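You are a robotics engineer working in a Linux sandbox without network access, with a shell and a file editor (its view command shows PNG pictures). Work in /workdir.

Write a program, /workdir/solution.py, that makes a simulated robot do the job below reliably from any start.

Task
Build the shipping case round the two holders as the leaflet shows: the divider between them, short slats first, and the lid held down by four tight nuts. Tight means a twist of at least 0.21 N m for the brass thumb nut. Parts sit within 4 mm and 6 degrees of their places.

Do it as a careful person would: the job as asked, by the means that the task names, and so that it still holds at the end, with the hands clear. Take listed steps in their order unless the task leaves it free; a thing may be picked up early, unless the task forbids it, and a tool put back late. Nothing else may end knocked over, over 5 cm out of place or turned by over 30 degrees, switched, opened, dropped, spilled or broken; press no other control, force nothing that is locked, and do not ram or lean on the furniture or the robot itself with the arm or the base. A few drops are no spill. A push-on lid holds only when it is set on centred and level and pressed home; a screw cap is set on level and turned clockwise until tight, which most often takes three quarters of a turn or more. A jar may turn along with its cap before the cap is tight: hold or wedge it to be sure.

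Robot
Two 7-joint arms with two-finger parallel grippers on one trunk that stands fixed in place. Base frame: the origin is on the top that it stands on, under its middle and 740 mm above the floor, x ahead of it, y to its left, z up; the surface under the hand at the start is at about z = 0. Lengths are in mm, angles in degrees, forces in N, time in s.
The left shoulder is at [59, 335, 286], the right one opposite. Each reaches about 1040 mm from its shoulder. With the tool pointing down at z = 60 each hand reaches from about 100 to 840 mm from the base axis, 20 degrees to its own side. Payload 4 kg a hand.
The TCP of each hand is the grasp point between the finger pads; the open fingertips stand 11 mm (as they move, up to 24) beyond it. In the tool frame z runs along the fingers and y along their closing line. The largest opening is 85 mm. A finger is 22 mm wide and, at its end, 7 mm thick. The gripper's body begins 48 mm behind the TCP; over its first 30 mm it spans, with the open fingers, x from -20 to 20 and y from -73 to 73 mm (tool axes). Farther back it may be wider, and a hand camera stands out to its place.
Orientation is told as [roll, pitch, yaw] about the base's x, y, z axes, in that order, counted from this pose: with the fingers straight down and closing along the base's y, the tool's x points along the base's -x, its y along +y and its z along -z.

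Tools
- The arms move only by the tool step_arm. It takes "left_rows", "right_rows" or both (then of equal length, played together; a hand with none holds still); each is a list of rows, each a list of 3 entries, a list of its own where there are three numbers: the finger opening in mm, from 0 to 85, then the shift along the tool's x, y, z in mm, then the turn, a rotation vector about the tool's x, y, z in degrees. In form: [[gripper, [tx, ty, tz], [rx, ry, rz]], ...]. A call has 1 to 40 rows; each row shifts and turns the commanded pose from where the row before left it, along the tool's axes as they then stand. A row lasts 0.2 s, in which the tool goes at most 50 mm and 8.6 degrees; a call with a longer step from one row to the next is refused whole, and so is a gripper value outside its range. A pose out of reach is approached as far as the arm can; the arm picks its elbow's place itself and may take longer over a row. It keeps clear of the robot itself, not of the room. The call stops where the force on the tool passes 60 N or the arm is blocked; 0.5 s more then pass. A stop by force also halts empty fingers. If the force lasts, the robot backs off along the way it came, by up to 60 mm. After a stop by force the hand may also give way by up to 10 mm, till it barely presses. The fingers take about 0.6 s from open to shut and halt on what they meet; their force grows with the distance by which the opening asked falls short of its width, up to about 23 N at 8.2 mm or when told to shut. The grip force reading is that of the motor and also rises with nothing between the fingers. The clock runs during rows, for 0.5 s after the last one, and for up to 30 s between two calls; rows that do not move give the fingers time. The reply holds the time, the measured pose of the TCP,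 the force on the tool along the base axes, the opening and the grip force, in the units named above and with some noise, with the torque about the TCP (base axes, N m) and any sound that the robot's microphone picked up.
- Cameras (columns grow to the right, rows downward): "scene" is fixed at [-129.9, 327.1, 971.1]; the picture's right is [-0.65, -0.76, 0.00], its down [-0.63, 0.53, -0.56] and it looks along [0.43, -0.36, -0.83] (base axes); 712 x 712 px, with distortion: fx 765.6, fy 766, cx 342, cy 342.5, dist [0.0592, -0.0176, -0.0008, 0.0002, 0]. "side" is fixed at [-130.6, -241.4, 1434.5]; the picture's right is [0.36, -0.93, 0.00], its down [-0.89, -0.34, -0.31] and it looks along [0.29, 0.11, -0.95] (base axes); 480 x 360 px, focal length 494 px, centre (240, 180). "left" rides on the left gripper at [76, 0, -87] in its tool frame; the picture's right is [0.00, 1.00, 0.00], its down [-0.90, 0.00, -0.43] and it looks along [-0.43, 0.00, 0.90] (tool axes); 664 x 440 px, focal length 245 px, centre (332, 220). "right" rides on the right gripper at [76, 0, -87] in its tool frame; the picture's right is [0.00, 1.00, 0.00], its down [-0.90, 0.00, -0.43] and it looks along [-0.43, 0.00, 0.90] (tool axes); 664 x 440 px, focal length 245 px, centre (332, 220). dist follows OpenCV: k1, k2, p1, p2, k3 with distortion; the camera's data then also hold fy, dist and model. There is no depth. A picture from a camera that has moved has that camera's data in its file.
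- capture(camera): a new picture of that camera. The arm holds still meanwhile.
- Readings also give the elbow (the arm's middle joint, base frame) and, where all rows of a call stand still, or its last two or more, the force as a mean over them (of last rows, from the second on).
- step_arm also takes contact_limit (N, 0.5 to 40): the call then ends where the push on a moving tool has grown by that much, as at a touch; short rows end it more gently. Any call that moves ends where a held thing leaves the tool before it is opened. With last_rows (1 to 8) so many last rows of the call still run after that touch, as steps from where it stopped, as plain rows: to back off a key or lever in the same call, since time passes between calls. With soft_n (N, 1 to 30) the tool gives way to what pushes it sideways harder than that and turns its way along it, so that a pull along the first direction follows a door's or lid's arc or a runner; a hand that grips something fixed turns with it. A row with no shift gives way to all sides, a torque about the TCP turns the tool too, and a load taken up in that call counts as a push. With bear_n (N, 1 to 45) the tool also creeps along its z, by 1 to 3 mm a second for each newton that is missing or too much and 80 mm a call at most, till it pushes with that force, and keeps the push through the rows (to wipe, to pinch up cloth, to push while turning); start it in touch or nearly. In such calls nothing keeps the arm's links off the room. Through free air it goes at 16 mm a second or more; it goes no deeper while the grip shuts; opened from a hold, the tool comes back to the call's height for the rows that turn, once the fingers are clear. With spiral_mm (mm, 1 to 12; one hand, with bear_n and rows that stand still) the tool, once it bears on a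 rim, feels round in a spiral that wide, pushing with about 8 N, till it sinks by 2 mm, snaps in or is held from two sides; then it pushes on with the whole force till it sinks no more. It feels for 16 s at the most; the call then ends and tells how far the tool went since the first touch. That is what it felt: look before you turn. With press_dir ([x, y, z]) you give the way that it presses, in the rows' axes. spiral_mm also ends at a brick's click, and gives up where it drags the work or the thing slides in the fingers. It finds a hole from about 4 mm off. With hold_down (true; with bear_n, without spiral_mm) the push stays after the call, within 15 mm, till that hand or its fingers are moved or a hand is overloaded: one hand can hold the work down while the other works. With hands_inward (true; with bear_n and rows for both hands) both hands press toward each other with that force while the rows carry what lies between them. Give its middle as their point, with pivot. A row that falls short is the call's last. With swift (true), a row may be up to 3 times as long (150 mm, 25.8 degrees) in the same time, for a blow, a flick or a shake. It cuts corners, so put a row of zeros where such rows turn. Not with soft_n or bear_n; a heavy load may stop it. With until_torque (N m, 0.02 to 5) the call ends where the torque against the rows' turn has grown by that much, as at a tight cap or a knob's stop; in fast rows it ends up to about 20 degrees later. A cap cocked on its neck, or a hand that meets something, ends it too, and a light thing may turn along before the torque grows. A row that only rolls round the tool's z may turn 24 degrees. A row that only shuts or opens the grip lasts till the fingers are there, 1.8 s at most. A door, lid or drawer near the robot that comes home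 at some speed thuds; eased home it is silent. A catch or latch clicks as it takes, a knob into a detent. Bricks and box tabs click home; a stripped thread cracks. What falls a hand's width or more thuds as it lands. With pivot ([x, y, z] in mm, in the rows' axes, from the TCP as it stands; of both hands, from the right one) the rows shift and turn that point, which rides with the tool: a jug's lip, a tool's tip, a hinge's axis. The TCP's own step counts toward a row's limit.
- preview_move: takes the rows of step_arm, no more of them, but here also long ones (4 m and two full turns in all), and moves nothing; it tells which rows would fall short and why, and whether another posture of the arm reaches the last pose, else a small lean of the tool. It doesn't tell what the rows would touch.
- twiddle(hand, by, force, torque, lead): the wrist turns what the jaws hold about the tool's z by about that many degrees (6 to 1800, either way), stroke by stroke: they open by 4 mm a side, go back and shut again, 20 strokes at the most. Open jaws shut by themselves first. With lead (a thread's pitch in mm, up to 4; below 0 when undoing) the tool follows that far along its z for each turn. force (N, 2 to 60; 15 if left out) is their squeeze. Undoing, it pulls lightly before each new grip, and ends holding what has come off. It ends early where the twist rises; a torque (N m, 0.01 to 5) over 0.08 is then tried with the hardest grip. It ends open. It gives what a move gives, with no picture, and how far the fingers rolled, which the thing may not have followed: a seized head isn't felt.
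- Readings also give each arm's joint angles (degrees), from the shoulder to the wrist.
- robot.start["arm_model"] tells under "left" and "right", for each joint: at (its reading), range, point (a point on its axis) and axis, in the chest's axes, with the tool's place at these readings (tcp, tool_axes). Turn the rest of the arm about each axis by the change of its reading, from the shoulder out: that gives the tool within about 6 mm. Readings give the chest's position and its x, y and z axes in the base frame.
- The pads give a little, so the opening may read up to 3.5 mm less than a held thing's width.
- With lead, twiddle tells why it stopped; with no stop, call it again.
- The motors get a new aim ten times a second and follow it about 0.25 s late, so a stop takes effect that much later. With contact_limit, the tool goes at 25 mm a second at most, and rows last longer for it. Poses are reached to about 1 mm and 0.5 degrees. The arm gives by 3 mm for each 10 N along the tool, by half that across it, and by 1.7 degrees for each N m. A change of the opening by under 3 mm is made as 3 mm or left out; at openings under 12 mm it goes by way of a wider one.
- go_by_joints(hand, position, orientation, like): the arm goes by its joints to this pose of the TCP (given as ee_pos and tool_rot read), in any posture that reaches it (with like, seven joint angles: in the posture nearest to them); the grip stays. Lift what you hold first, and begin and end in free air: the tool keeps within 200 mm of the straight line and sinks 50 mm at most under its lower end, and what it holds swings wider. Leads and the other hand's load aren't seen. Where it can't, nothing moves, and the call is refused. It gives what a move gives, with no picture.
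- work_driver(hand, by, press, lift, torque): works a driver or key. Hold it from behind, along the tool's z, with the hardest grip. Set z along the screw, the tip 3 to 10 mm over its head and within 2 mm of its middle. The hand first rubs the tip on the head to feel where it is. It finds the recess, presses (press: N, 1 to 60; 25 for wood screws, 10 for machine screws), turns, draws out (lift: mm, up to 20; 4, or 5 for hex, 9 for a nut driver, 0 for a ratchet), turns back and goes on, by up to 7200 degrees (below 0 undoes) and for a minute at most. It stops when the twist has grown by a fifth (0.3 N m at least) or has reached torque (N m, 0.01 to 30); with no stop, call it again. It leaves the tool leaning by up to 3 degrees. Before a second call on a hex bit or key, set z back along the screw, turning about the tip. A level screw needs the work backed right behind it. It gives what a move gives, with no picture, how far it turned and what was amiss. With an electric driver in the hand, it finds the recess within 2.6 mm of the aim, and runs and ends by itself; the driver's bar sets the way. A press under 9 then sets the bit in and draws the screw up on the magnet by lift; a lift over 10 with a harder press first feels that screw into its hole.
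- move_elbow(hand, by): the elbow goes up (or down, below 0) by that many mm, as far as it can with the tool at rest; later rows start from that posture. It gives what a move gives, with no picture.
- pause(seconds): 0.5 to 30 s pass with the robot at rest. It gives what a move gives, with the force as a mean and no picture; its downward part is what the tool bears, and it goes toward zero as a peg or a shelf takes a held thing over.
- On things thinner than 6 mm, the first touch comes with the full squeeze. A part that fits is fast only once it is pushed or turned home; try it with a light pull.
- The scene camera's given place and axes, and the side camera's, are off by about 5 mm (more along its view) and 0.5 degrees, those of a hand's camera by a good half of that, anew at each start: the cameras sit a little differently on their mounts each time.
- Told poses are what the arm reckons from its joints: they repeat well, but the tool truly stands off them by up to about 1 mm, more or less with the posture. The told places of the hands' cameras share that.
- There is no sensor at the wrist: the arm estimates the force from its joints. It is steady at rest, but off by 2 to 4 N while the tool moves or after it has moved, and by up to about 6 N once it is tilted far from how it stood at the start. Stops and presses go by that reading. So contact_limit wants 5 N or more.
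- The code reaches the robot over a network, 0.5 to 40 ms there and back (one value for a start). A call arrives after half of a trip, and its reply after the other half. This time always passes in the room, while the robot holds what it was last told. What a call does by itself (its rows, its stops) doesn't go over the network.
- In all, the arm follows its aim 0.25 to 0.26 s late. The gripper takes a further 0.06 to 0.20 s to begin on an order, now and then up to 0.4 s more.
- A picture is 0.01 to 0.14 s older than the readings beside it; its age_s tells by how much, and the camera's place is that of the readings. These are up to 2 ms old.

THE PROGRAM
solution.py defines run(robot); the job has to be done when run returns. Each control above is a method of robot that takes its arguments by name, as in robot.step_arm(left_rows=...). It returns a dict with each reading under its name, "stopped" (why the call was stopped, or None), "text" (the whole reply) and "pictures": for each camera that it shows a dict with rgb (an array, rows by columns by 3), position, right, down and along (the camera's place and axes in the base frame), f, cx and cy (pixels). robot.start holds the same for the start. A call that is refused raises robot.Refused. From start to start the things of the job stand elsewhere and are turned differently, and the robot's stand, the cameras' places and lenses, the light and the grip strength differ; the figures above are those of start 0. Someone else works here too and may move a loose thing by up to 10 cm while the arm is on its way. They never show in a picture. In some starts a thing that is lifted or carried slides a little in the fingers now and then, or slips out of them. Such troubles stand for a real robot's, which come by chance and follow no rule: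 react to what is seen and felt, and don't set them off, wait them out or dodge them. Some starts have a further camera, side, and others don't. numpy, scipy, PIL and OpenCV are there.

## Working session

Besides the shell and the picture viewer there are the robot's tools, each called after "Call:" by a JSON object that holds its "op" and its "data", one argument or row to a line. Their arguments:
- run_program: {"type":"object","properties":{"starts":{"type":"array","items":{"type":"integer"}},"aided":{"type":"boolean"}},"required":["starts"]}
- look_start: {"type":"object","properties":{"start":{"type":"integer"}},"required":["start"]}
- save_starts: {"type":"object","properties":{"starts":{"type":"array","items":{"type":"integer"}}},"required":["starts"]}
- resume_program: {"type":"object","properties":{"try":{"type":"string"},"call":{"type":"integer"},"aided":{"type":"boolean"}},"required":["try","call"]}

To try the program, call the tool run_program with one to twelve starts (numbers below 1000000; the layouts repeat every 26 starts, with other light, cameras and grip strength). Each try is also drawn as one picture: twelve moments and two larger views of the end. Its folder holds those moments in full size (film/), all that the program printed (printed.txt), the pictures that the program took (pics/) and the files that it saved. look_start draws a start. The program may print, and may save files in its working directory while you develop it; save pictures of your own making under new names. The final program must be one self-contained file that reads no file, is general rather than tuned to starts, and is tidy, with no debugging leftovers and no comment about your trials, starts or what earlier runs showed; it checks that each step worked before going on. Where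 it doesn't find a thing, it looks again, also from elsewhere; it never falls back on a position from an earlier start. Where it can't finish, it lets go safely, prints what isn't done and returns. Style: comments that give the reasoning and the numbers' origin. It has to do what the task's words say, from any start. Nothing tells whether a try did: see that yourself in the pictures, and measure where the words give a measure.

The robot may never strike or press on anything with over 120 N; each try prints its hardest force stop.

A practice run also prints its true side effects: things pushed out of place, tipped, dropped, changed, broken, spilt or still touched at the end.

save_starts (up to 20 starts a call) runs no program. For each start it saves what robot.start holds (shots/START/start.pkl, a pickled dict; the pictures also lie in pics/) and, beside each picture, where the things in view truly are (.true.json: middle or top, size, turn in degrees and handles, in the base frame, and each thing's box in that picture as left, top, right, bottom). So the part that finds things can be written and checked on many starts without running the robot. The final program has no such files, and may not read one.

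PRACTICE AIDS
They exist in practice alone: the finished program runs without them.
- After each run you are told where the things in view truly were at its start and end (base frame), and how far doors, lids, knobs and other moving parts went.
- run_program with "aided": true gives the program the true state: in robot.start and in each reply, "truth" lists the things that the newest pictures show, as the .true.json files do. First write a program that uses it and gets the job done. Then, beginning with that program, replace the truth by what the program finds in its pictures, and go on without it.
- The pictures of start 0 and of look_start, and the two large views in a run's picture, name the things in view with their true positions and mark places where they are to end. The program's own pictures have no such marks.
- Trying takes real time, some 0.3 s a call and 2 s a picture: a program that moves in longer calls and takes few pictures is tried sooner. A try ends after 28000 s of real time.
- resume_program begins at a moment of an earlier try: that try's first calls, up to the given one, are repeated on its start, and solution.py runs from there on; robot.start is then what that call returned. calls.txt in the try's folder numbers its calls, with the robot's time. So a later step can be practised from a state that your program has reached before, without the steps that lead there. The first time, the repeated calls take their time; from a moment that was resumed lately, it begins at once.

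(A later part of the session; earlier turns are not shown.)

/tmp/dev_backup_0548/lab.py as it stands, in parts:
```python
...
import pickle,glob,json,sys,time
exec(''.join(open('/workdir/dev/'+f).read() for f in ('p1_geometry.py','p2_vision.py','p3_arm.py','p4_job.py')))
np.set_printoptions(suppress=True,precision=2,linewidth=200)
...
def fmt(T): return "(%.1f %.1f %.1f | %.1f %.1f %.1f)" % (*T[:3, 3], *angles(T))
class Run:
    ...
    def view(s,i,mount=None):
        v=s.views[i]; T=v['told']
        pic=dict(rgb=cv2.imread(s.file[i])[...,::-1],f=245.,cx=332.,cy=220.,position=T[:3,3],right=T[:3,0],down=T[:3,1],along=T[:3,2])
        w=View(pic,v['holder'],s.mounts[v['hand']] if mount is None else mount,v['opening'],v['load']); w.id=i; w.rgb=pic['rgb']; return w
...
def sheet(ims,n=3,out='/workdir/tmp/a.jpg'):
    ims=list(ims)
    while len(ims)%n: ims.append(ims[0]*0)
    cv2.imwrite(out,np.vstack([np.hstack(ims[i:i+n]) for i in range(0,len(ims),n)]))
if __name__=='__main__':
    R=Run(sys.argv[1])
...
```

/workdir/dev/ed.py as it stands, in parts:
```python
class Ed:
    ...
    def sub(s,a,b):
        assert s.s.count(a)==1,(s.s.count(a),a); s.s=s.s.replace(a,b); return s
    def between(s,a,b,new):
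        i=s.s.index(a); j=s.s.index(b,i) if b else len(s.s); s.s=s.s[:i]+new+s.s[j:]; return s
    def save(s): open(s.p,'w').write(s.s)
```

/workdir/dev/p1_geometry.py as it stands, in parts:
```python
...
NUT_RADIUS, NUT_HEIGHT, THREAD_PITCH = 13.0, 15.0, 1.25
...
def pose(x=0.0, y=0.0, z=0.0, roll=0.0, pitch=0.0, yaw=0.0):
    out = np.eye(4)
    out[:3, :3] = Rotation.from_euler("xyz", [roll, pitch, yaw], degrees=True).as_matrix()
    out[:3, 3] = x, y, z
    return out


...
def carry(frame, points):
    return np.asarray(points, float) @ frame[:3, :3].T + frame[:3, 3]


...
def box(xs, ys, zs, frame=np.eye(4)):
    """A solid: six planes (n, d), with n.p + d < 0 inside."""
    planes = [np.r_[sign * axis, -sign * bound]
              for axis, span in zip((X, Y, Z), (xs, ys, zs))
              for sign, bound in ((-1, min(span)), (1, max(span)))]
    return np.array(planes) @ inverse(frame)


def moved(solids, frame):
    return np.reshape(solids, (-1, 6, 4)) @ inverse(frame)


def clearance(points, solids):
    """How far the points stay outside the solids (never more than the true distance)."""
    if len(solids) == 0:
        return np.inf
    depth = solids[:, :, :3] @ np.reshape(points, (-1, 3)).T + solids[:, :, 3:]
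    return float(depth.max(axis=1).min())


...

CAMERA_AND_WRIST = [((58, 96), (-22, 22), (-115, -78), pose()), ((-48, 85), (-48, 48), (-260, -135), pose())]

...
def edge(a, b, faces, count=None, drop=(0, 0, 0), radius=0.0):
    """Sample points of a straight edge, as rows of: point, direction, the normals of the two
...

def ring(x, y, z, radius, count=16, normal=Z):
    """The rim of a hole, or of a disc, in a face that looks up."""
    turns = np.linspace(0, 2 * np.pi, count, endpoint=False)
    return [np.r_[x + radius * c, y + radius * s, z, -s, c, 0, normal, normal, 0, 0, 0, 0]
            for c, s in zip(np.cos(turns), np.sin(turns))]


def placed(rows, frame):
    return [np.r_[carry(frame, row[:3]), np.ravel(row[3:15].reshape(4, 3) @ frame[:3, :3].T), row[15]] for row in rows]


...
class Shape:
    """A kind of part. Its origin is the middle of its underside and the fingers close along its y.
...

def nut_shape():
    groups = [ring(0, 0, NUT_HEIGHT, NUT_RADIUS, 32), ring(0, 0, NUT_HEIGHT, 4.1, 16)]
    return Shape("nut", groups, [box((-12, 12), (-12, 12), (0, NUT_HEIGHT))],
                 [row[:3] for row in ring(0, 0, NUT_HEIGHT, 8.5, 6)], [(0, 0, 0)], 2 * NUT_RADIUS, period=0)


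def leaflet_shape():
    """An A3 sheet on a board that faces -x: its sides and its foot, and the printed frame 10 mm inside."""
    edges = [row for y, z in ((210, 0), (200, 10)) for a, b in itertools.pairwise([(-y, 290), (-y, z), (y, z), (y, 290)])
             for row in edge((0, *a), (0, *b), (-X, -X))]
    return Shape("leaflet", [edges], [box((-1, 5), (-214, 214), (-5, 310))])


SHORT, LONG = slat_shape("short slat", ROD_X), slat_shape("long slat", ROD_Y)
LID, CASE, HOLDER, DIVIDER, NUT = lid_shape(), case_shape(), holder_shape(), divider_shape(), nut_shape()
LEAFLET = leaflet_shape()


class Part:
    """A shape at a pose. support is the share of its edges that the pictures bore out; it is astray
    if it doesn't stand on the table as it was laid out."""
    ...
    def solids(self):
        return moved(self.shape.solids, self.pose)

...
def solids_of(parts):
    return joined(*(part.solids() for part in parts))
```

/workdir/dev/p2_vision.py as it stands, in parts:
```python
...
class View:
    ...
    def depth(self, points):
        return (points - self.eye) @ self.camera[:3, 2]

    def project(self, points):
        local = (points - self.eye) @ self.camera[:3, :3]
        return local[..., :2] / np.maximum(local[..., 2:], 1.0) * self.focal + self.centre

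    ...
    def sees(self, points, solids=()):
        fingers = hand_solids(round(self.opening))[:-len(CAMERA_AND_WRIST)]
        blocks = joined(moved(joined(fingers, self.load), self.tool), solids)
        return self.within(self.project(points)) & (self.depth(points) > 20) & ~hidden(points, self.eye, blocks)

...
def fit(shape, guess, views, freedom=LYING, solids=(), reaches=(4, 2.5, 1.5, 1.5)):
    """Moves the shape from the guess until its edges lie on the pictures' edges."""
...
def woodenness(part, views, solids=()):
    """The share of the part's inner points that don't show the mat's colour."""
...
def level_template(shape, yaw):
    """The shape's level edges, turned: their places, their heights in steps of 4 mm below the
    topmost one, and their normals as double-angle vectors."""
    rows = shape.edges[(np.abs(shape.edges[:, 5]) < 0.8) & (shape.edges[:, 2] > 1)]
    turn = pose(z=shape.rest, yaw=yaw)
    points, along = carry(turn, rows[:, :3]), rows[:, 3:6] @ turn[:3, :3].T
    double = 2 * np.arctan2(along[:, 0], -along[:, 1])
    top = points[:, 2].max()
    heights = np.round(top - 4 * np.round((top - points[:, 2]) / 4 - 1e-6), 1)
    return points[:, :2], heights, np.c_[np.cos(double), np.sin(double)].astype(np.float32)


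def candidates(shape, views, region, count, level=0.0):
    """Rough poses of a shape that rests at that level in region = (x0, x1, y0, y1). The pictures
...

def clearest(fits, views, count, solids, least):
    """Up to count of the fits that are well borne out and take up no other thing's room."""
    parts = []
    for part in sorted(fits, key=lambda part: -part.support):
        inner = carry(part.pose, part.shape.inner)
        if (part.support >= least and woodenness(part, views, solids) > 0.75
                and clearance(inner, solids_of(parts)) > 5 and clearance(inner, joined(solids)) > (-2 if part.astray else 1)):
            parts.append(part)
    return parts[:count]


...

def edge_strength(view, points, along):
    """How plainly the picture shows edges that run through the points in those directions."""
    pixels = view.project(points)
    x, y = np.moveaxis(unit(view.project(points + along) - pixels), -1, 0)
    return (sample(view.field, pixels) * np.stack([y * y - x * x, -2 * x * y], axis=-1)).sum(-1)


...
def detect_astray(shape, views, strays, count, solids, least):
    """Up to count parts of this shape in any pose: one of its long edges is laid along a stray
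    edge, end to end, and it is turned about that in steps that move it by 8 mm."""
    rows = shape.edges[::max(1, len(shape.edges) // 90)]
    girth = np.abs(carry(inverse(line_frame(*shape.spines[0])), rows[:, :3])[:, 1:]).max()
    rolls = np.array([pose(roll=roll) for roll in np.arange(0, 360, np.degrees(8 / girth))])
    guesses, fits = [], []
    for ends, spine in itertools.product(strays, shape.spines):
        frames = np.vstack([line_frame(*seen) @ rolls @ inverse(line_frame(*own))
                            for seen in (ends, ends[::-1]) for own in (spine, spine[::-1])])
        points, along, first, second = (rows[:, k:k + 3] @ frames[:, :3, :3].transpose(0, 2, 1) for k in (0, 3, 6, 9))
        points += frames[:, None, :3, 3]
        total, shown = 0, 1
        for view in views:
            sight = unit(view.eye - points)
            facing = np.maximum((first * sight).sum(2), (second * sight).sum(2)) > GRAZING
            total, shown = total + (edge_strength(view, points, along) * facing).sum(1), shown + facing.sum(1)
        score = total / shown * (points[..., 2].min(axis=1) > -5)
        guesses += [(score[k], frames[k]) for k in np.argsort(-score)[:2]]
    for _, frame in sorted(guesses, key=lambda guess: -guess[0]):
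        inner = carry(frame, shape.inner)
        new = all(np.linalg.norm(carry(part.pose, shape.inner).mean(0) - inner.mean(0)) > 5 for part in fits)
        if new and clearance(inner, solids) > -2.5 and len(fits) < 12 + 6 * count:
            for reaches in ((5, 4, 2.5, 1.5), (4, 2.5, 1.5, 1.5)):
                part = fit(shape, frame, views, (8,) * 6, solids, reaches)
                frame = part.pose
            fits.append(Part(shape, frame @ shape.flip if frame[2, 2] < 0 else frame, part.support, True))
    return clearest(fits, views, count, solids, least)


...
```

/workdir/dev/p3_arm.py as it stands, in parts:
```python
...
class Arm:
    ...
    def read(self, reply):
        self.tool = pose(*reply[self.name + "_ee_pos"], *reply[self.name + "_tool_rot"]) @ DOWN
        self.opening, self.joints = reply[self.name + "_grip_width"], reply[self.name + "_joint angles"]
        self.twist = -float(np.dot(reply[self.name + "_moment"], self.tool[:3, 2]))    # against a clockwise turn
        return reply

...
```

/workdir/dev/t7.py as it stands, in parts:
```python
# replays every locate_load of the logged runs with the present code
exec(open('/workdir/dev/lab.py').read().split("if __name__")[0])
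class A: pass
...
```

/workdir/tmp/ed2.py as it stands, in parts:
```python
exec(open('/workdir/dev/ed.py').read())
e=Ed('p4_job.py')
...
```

View /workdir/runs/025_start22/film.png

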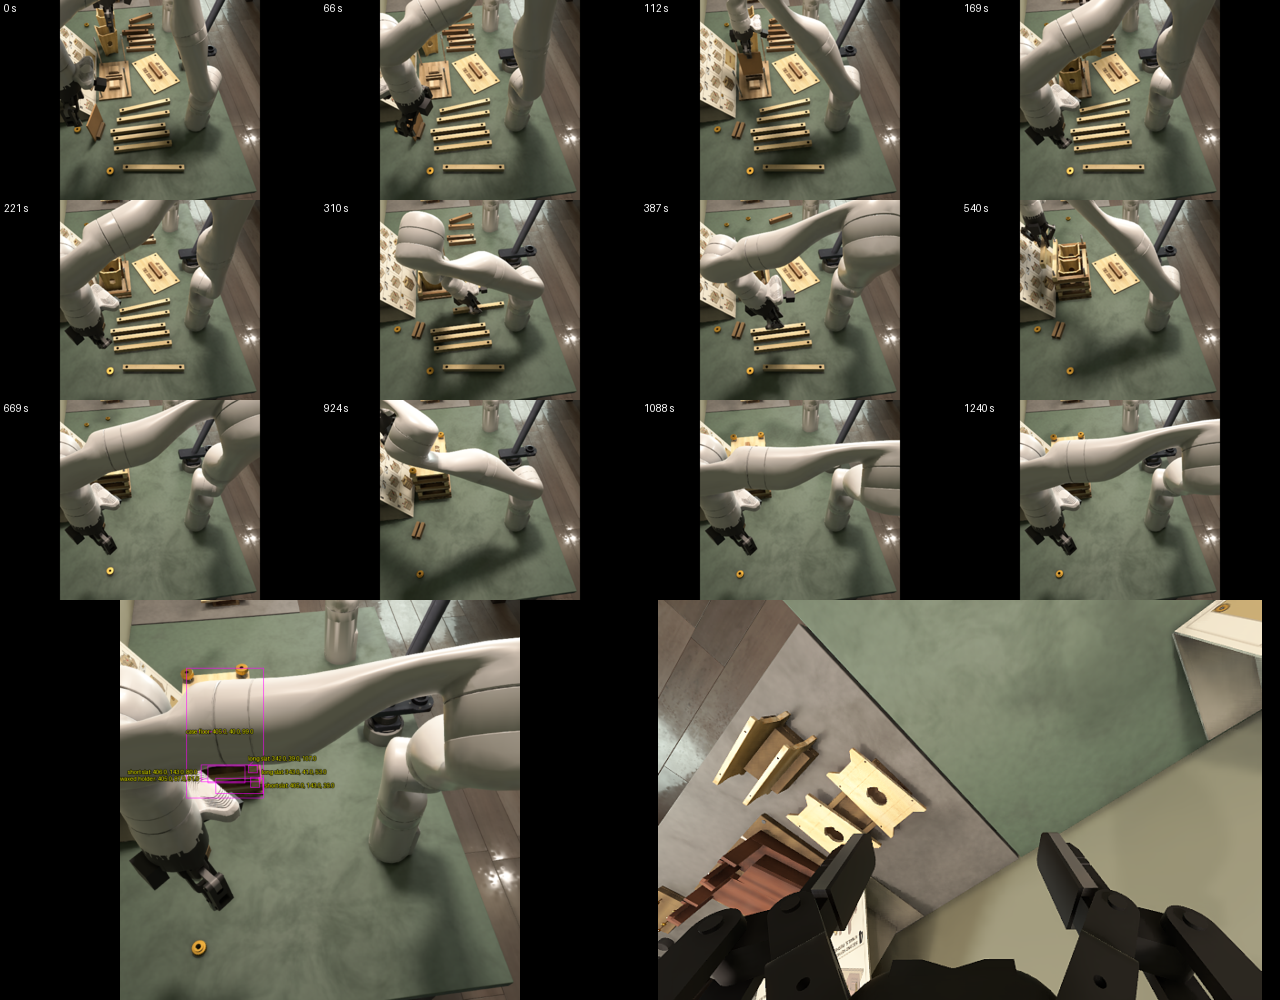

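```bash
cd /workdir && cat > tmp/n1.py <<'E'
exec(open('/workdir/dev/lab.py').read().split("if __name__")[0])
ims=[]
for name,lo,hi,P in (('25_7',498,526,(373.4,-347.7,8)),('25_7',526,605,(373.4,-347.7,8)),('25_22',604,635,(473.8,501.3,8)),('25_7',462,474,(403,-380.7,8))):
    R=Run(name); L=[]
    for i in sorted(R.views):
        if lo<i<=hi:
            v=R.view(i); p=np.array([P],float)
            if v.sees(p)[0]: L.append((v.depth(p)[0],i,v))
    for d,i,v in sorted(L,key=lambda t:t[0])[:5]:
        c=v.project(p)[0]; z=6.0*d/245
        M=np.array([[z,0,150-z*c[0]],[0,z,150-z*c[1]]]); im=cv2.warpAffine(np.ascontiguousarray(v.rgb[...,::-1]),M,(300,300),flags=cv2.INTER_CUBIC)
        cv2.putText(im,'%s %d d%.0f'%(name,i,d),(5,20),0,.6,(0,255,255),2); ims.append(im)
sheet(ims,5)
E
python3 tmp/n1.py; W=250 dev/lg 25_7 "== call 462" 0 14; W=250 dev/lg 25_22 "== call 534" 0 12;  W=250 dev/lg 25_22 "== call 498" 0 13; W=250 dev/lg 25_22 "== call 418" 0 13
```

```text
== call 462 real 1063s: put_in, 4 steps left, next nut
   plan 2.0s cost 0.6 right  (403.2 -380.7 0.1 | -0.0 -0.0 0.0) tool (403.2 -380.7 26.7 | 0.0 -0.0 -80.0) w26 o46 
#463 t682.3 left {11} [419.1, 501.1, 300.6] [-0.1, -0.1, 40.0] F [0.3, -0.5, -0.6] w 85.1 g0 q [-65, 21, -54, 92, 17, 76, 148]  
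#464 t684.9 right {10} [402.7, -380.3, 228.5] [0.2, 0.0, -80.1] F [2.2, 1.2, -0.3] w 46.5 g0 q [-60, 24, -70, 109, 26, 64, 80]  
   fit361 nut  [465] (403.3 -380.5 -0.1 | 0.0 0.0 0.0) moved [0.1, 0.2, -0.1, 0.0, 0.0, -0.0] s1.00
#466 t686.7 right {5} [402.0, -379.9, 68.1] [-0.5, 0.3, -79.6] F [1.0, 0.5, -1.1] w 46.5 g0 q [-43, 39, -49, 122, 47, 40, 62]  
   fit362 nut  [467] (402.3 -380.6 0.3 | -0.0 -0.0 -0.0) moved [-0.9, -0.0, 0.3, -0.0, -0.0, -0.0] s0.67
   fit363 nut  [465, 467] (403.0 -380.6 0.1 | 0.0 0.0 -0.0) moved [0.7, 0.0, 0.1, 0.0, 0.0, -0.0] s0.79
#468 t689.3 right {10, cl8} [403.1, -380.9, 26.6] [0.2, -0.1, -80.0] F [1.3, 1.4, -1.3] w 46.5 g0 q [-37, 43, -41, 124, 55, 33, 55]  
   fit364 nut  [469, 467] (402.5 -380.3 1.4 | -0.0 -0.0 0.0) moved [-0.6, 0.2, 1.4, -0.0, -0.0, 0.0] s0.80
#470 t690.1 right {1, cl8} [403.4, -381.1, 28.1] [0.3, -0.1, -80.1] F [1.2, 0.4, -1.6] w 46.5 g0 q [-38, 43, -41, 124, 55, 33, 55]  
#471 t691.2 right {1} [403.4, -381.1, 27.9] [0.2, -0.1, -80.1] F [1.3, 0.4, -1.4] w 26.0 g36 q [-38, 43, -41, 124, 55, 33, 55]  
#472 t692.5 right {7} [403.3, -380.2, 149.1] [0.2, -0.3, -80.1] F [1.0, 0.1, -0.9] w 0.0 g29 q [-52, 31, -60, 117, 35, 52, 72] stopped in row 5 (right hand): the held thing left the tool
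!! TROUBLE the nut slipped out of the fingers
#473 t693.4 right {1} [403.3, -380.4, 149.2] [0.1, -0.3, -80.1] F [0.5, -0.4, -0.8] w 10.1 g0 q [-52, 31, -60, 117, 35, 52, 72]  
== call 534 real 1250s: put_in, 2 steps left, next nut
   plan 1.1s cost 0.6 left  (434.9 496.6 -0.1 | 0.0 0.0 -0.0) tool (434.9 496.6 26.4 | 0.0 -0.0 100.0) w26 o46 
#535 t804.5 left {32} [435.1, 496.9, 228.6] [0.0, -0.1, 100.2] F [0.7, -0.4, 1.1] w 46.1 g0 q [-62, 28, -56, 98, 26, 67, 79]  
   fit399 nut  [536] (435.0 496.7 -0.1 | -0.0 -0.0 -0.0) moved [0.1, 0.1, -0.1, -0.0, -0.0, 0.0] s0.92
#537 t806.1 left {5} [435.1, 496.4, 69.2] [0.1, 0.2, 99.8] F [1.3, 1.3, 0.5] w 46.1 g0 q [-52, 42, -42, 111, 40, 44, 67]  
   fit400 nut  [538] (434.9 497.5 0.3 | 0.0 -0.0 0.0) moved [-0.1, 0.8, 0.3, 0.0, -0.0, 0.0] s0.85
   fit401 nut  [536, 538] (435.1 496.8 1.3 | 0.0 0.0 0.0) moved [0.2, -0.7, 1.3, 0.0, 0.0, 0.0] s0.85
#539 t808.7 left {10, cl8} [435.4, 497.2, 27.7] [0.0, 0.1, 99.9] F [0.8, 0.5, 0.7] w 46.1 g0 q [-50, 46, -38, 112, 45, 38, 63]  
   fit402 nut  [540, 538] (435.1 497.5 0.5 | 0.0 0.0 0.0) moved [0.0, 0.7, 0.5, 0.0, 0.0, 0.0] s0.88
#541 t810.4 left {1} [435.3, 497.2, 27.8] [-0.1, -0.3, 100.2] F [0.9, 0.0, -0.1] w 27.2 g41 q [-49, 46, -37, 112, 46, 38, 62]  
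#542 t811.7 left {7} [435.8, 497.6, 129.4] [-0.1, -0.2, 100.2] F [1.9, 1.4, -0.8] w 0.0 g32 q [-57, 36, -49, 107, 34, 52, 71] stopped in row 4 (left hand): the held thing left the tool
!! TROUBLE the nut slipped out of the fingers
#543 t812.9 left {1} [435.8, 497.7, 129.2] [0.0, -0.2, 100.2] F [2.1, 1.3, -0.7] w 9.9 g0 q [-57, 36, -49, 107, 34, 52, 71]  
== call 498 real 1192s: put_in, 2 steps left, next nut
   plan 1.1s cost 0.6 left  (434.7 496.5 0.4 | 0.0 0.0 -0.0) tool (434.7 496.5 26.9 | 0.0 -0.0 80.0) w26 o46 
#499 t744.2 right {15} [420.0, -500.2, 298.8] [0.1, -0.2, -39.6] F [-1.4, -0.9, 2.0] w 33.9 g0 q [-75, 41, -91, 92, 42, 89, 123]  
#500 t746.4 left {8} [434.5, 496.4, 228.2] [0.2, 0.2, 80.0] F [3.2, 1.6, 0.4] w 46.4 g0 q [-60, 27, -52, 98, 23, 66, 102]  
   fit395 nut  [501] (435.2 496.9 -0.1 | -0.0 -0.0 -0.0) moved [0.5, 0.4, -0.1, -0.0, -0.0, -0.0] s0.92
#502 t748.1 left {5} [434.8, 497.1, 68.0] [0.1, -0.1, 80.1] F [1.1, 1.0, 0.7] w 46.4 g0 q [-51, 41, -40, 111, 39, 42, 88]  
   fit396 nut  [503] (434.7 497.7 0.3 | 0.0 -0.0 -0.0) moved [-0.5, 0.8, 0.3, 0.0, -0.0, -0.0] s0.77
   fit397 nut  [501, 503] (434.8 497.1 1.0 | 0.0 0.0 -0.0) moved [0.1, -0.6, 1.0, 0.0, 0.0, 0.0] s0.75
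#504 t750.7 left {10, cl8} [435.3, 496.7, 27.8] [0.1, -0.1, 80.1] F [1.4, 1.2, 1.7] w 46.4 g0 q [-48, 45, -35, 112, 43, 37, 84]  
   fit398 nut  [505, 503] (434.7 497.7 0.6 | 0.0 -0.0 -0.0) moved [-0.2, 0.5, 0.6, 0.0, -0.0, -0.0] s0.90
#506 t751.5 left {1, cl8} [434.6, 497.8, 27.9] [0.0, -0.1, 80.1] F [1.5, 0.5, 1.4] w 46.4 g0 q [-48, 45, -35, 112, 43, 37, 84]  
#507 t752.9 left {1} [434.5, 498.1, 27.0] [-0.4, 0.3, 79.6] F [1.2, 0.7, 1.1] w 27.5 g41 q [-49, 45, -36, 112, 43, 36, 85]  
#508 t754.1 left {7} [434.5, 497.8, 119.0] [-0.5, 0.3, 79.6] F [2.6, 1.1, -0.4] w 0.0 g33 q [-55, 36, -45, 108, 33, 49, 94] stopped in row 4 (left hand): the held thing left the tool
!! TROUBLE the nut slipped out of the fingers
== call 418 real 1012s: put_in, 4 steps left, next nut
   plan 2.2s cost 0.6 right  (428.2 -452.8 -0.2 | 0.0 0.0 -0.0) tool (428.2 -452.8 26.4 | -0.0 -0.0 160.0) w26 o46 
#419 t624.7 left {11} [419.8, 500.2, 302.2] [0.4, -0.4, 40.1] F [0.7, 0.7, 0.9] w 85.1 g0 q [-71, 26, -68, 91, 25, 79, 140]  
#420 t629.9 right {23} [427.9, -451.4, 228.3] [-0.1, 0.3, 160.1] F [-2.9, -1.6, 0.2] w 46.4 g0 q [-41, 18, -29, 103, 10, 61, -11]  
   fit351 nut  [421] (427.7 -452.6 0.0 | 0.0 -0.0 -0.0) moved [-0.5, 0.1, 0.0, 0.0, -0.0, -0.0] s1.00
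#422 t631.5 right {5} [426.6, -452.1, 68.8] [-0.2, -0.3, 160.2] F [-1.3, 0.3, -0.8] w 46.4 g0 q [-35, 34, -22, 116, 21, 35, -22]  
   fit352 nut  [423] (427.8 -452.4 0.2 | 0.0 -0.0 0.0) moved [0.1, 0.2, 0.2, 0.0, -0.0, 0.0] s0.94
   fit353 nut  [421, 423] (427.8 -452.6 0.3 | 0.0 -0.0 0.0) moved [0.0, -0.1, 0.3, 0.0, -0.0, 0.0] s0.96
#424 t634.1 right {10, cl8} [428.6, -453.1, 26.1] [0.2, -0.3, 159.7] F [0.2, -0.4, 0.2] w 46.4 g0 q [-31, 39, -17, 117, 24, 28, -25]  
   fit354 nut  [425, 423] (427.8 -452.3 0.1 | 0.0 0.0 0.0) moved [-0.0, 0.3, 0.1, 0.0, 0.0, 0.0] s0.96
#426 t635.1 right {1, cl8} [428.1, -452.2, 27.6] [0.1, 0.3, 160.2] F [-0.2, -0.3, -1.1] w 46.4 g0 q [-31, 39, -17, 117, 24, 27, -25]  
#427 t636.7 right {1} [428.0, -452.2, 27.5] [0.1, 0.3, 160.2] F [-0.2, -0.4, -1.0] w 28.2 g41 q [-31, 39, -17, 117, 24, 27, -25]  
#428 t638.8 right {7} [428.3, -452.3, 245.1] [0.1, 0.4, 160.2] F [-1.7, 0.6, 0.5] w 0.0 g19 q [-42, 17, -30, 101, 9, 64, -11] stopped in row 7 (right hand): the held thing left the tool
!! TROUBLE the nut slipped out of the fingers
```

View /workdir/tmp/a.jpg

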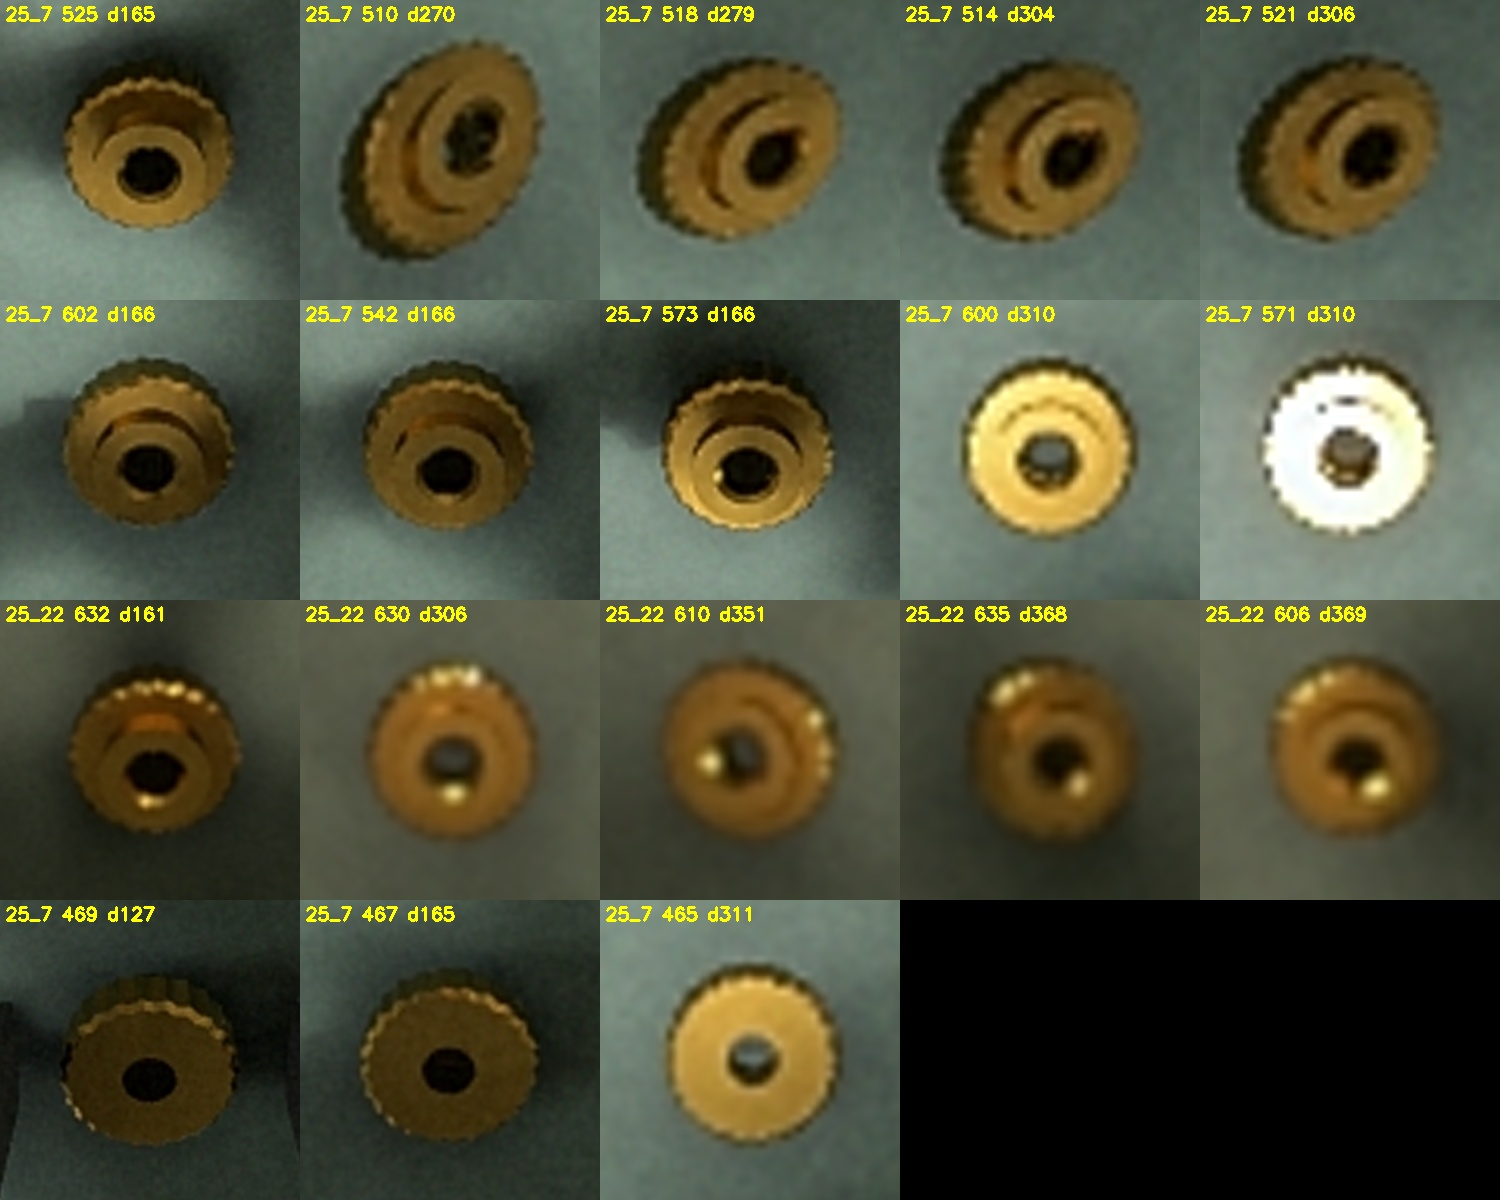

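```bash
cd /workdir && cat > tmp/n2.py <<'E'
exec(open('/workdir/dev/lab.py').read().split("if __name__")[0])
R=Run('25_7'); P=np.array([[373.4,-347.7,8]])
V=[R.view(i) for i in sorted(R.views) if i>521 and R.views[i]['hand']=='right']
V=[v for v in V if v.sees(P)[0] and v.depth(P)[0]<200]; print([v.id for v in V])
for name,rs,zs in (('rim',(12,12.5,13,13.5),(9,10,11)),('collar',(7.5,8,8.5,9),(14,15,16)),('hole',(4,4.4,4.8,5.2),(14,15))):
  for r in rs:
    for z in zs[1:2]:
        S=Shape('r',[ring(0,0,0,r,32)]); p=fit(S,pose(373.4,-347.7,z),V,(3,3,3,.01,.01,.01),reaches=(2.5,1.5,1.5))
        print(name,r,fmt(p.pose),'%.2f'%p.support)
ims=[]
for v in V[:6]:
    c=v.project(P)[0]; z=9
    M=np.array([[z,0,250-z*c[0]],[0,z,250-z*c[1]]]); im=cv2.warpAffine(np.ascontiguousarray(v.rgb[...,::-1]),M,(500,500),flags=cv2.INTER_CUBIC)
    im=np.clip(im*1.6,0,255).astype(np.uint8)
    for r,h in ((13,0),(13,9),(8,15),(4.6,15),(8,9)):
        for q in v.project(np.array(ring(373.5,-347.8,h,r,32))[:,:3]):
            q=M@np.r_[q,1]; cv2.circle(im,tuple(int(a*16) for a in q),24,(0,255,0),-1,cv2.LINE_AA,4)
    ims.append(im)
sheet(ims,3)
E
python3 tmp/n2.py
```

```text
[525, 542, 573, 602, 633, 662, 664, 695]
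rim 12 (375.2 -346.5 12.8 | -0.0 0.0 -0.0) 0.36
rim 12.5 (373.7 -347.0 12.3 | -0.0 0.0 -0.0) 0.44
rim 13 (373.4 -347.4 11.1 | -0.0 0.0 -0.0) 0.74
rim 13.5 (373.6 -347.5 10.6 | -0.0 0.0 -0.0) 0.86
collar 7.5 (373.8 -347.5 13.3 | 0.0 -0.0 -0.0) 0.42
collar 8 (373.9 -347.1 15.4 | -0.0 -0.0 0.0) 0.35
collar 8.5 (373.7 -347.1 16.6 | -0.0 0.0 0.0) 0.46
collar 9 (373.3 -347.2 17.1 | -0.0 0.0 -0.0) 0.68
hole 4 (373.1 -348.3 14.0 | -0.0 0.0 -0.0) 0.52
hole 4.4 (373.1 -347.7 14.4 | -0.0 0.0 0.0) 0.70
hole 4.8 (373.1 -347.6 14.9 | 0.0 -0.0 -0.0) 0.72
hole 5.2 (372.9 -347.5 15.7 | -0.0 0.0 0.0) 0.73
```

View /workdir/tmp/a.jpg

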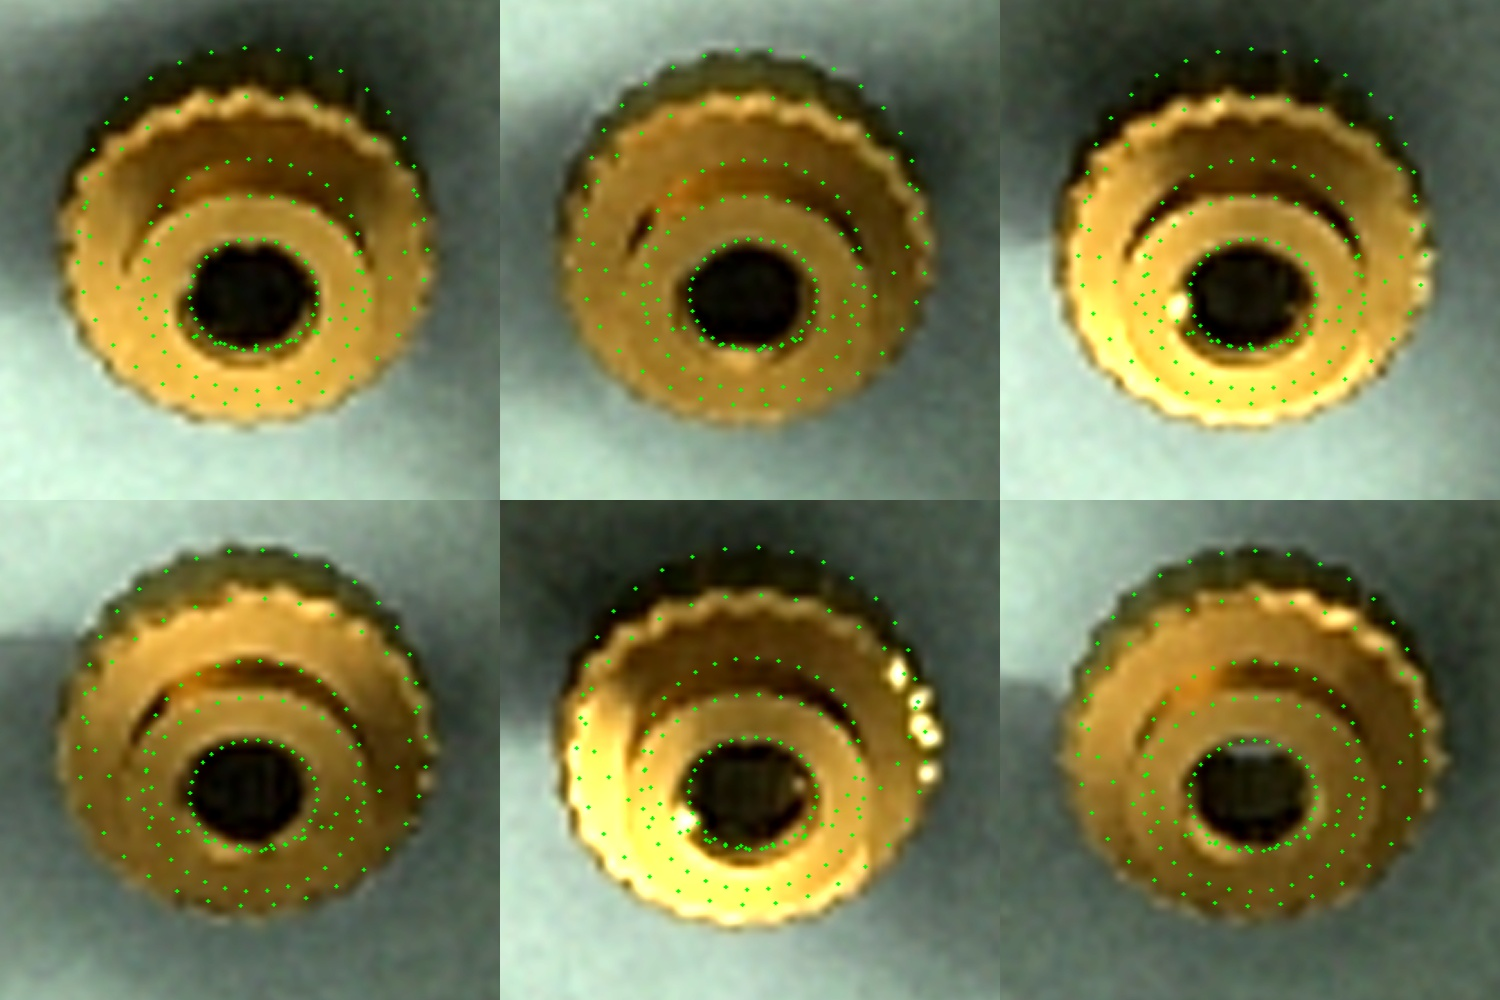

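```bash
cd /workdir && cp -r dev dev_bak25 && python3 - <<'E'
exec(open('/workdir/dev/ed.py').read())
e=Ed('p1_geometry.py')
e.between('def ring(','def placed(','''def ring(x, y, z, radius, count=16, normal=Z, rim=False):
    """The edge of a hole in a level face; or a disc's rim, which also shows from the disc's side."""
    turns = np.linspace(0, 2 * np.pi, count, endpoint=False)
    return [np.r_[x + radius * c, y + radius * s, z, -s, c, 0, normal, (c, s, 0) if rim else normal, 0, 0, 0, 0]
            for c, s in zip(np.cos(turns), np.sin(turns))]


''')
e.between('def nut_shape(','def leaflet_shape(','''def nut_shape():
    groups = [ring(0, 0, NUT_HEIGHT, NUT_RADIUS, 32), ring(0, 0, NUT_HEIGHT, 4.1, 16)]
    return Shape("nut", groups, [box((-12, 12), (-12, 12), (0, NUT_HEIGHT))],
                 [row[:3] for row in ring(0, 0, NUT_HEIGHT, 8.5, 6)], [(0, 0, 0)], 2 * NUT_RADIUS, period=0)


def fallen_nut_shape(lie, period):
    """A nut that rests in the pose lie. It is a knurled disc on a collar of 18 by 5 mm."""
    disc = ring(0, 0, NUT_HEIGHT, 13.3, 24, rim=True) + ring(0, 0, 4.8, 13.3, 24, -Z, True)
    for side in (-1, 1):
        disc += edge((0, 0, 5), (0, 0, NUT_HEIGHT), (Z, Z), 3, radius=side * 13.3)
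    ends = ring(0, 0, NUT_HEIGHT, 4.1, 12) + ring(0, 0, 0.4, 4.5, 12, -Z) + ring(0, 0, 0, 9, 12, -Z, True)
    return Shape("nut", [placed(disc + ends, lie)], moved(NUT.solids, lie),
                 carry(lie, [row[:3] for row in ring(0, 0, 10, 8.5, 6)]), [(0, 0, 0)], NUT.width, period=period)


''')
e.sub('''LEAFLET = leaflet_shape()
''','''LEAFLET = leaflet_shape()
# The ways a nut can rest, each a quarter turn from the last: upright, on its side and upside down
NUT_LIES = [pose(), pose(-10, 0, NUT_RADIUS, pitch=90), pose(z=NUT_HEIGHT, pitch=180)]
NUT_SHAPES = [NUT, fallen_nut_shape(NUT_LIES[1], 360), fallen_nut_shape(NUT_LIES[2], 0)]
''')
e.sub("((-48, 85), (-48, 48), (-260, -135), pose())]","((-48, 85), (-48, 48), (-350, -135), pose())]")
e.save()
e=Ed('p2_vision.py')
e.sub('''    rows = shape.edges[(np.abs(shape.edges[:, 5]) < 0.8) & (shape.edges[:, 2] > 1)]
''','''    rows = shape.edges[(np.abs(shape.edges[:, 5]) < 0.8) & (shape.edges[:, [8, 11]].max(axis=1) > 0.01)]
''').sub('''"""The shape's level edges, turned:''','''"""The shape's level upper edges, turned:''')
e.between('def clearest(','def edge_strength(','''def clearest(fits, views, count, solids, least, gap):
    """Up to count of the fits that are well borne out and whose inner points keep that gap from the solids."""
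    parts = []
    for part in sorted(fits, key=lambda part: -part.support):
        inner = carry(part.pose, part.shape.inner)
        if (part.support >= least and woodenness(part, views, solids) > 0.75
                and clearance(inner, solids_of(parts)) > 5 and clearance(inner, solids) > gap):
            parts.append(part)
    return parts[:count]


def detect(shapes, views, region, count, solids, least, level=0.0):
    """Up to count parts of these shapes that rest in the region, on the table or at that level over it."""
    fits = [fit(shape, guess, views, solids=solids)
            for shape in shapes for guess in candidates(shape, views, region, 2 * count + 5, level)]
    return clearest([Part(part.shape, part.pose, part.support, level > 0) for part in fits], views, count, solids, least, 1)


''')
e.sub("    return clearest(fits, views, count, solids, least)\n","    return clearest(fits, views, count, solids, least, -2)       # it may lean on something\n")
e.save()
E
cat dev/ed.py; python3 - <<'E'
exec(open('/workdir/dev/lab.py').read().split("if __name__")[0])
for s in (SHORT,LID,CASE,HOLDER,DIVIDER,*NUT_SHAPES):
    old=((np.abs(s.edges[:, 5]) < 0.8) & (s.edges[:, 2] > 1)).sum(); p,h,n=level_template(s,0); print(s.name,old,len(p),sorted(set(h)))
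E
```

```text
class Ed:
    def __init__(s,p): s.p='/workdir/dev/'+p; s.s=open(s.p).read()
    def sub(s,a,b):
        assert s.s.count(a)==1,(s.s.count(a),a); s.s=s.s.replace(a,b); return s
    def between(s,a,b,new):
        i=s.s.index(a); j=s.s.index(b,i) if b else len(s.s); s.s=s.s[:i]+new+s.s[j:]; return s
    def save(s): open(s.p,'w').write(s.s)
short slat 132 132 [np.float64(27.0)]
lid 190 190 [np.float64(8.0)]
case 190 190 [np.float64(11.0), np.float64(35.0), np.float64(199.0)]
holder 194 144 [np.float64(145.7), np.float64(149.7), np.float64(153.7), np.float64(157.7)]
divider 36 36 [np.float64(146.0)]
nut 48 48 [np.float64(15.0)]
nut 46 17 [np.float64(22.3), np.float64(26.3)]
nut 48 48 [np.float64(11.0), np.float64(15.0)]
```

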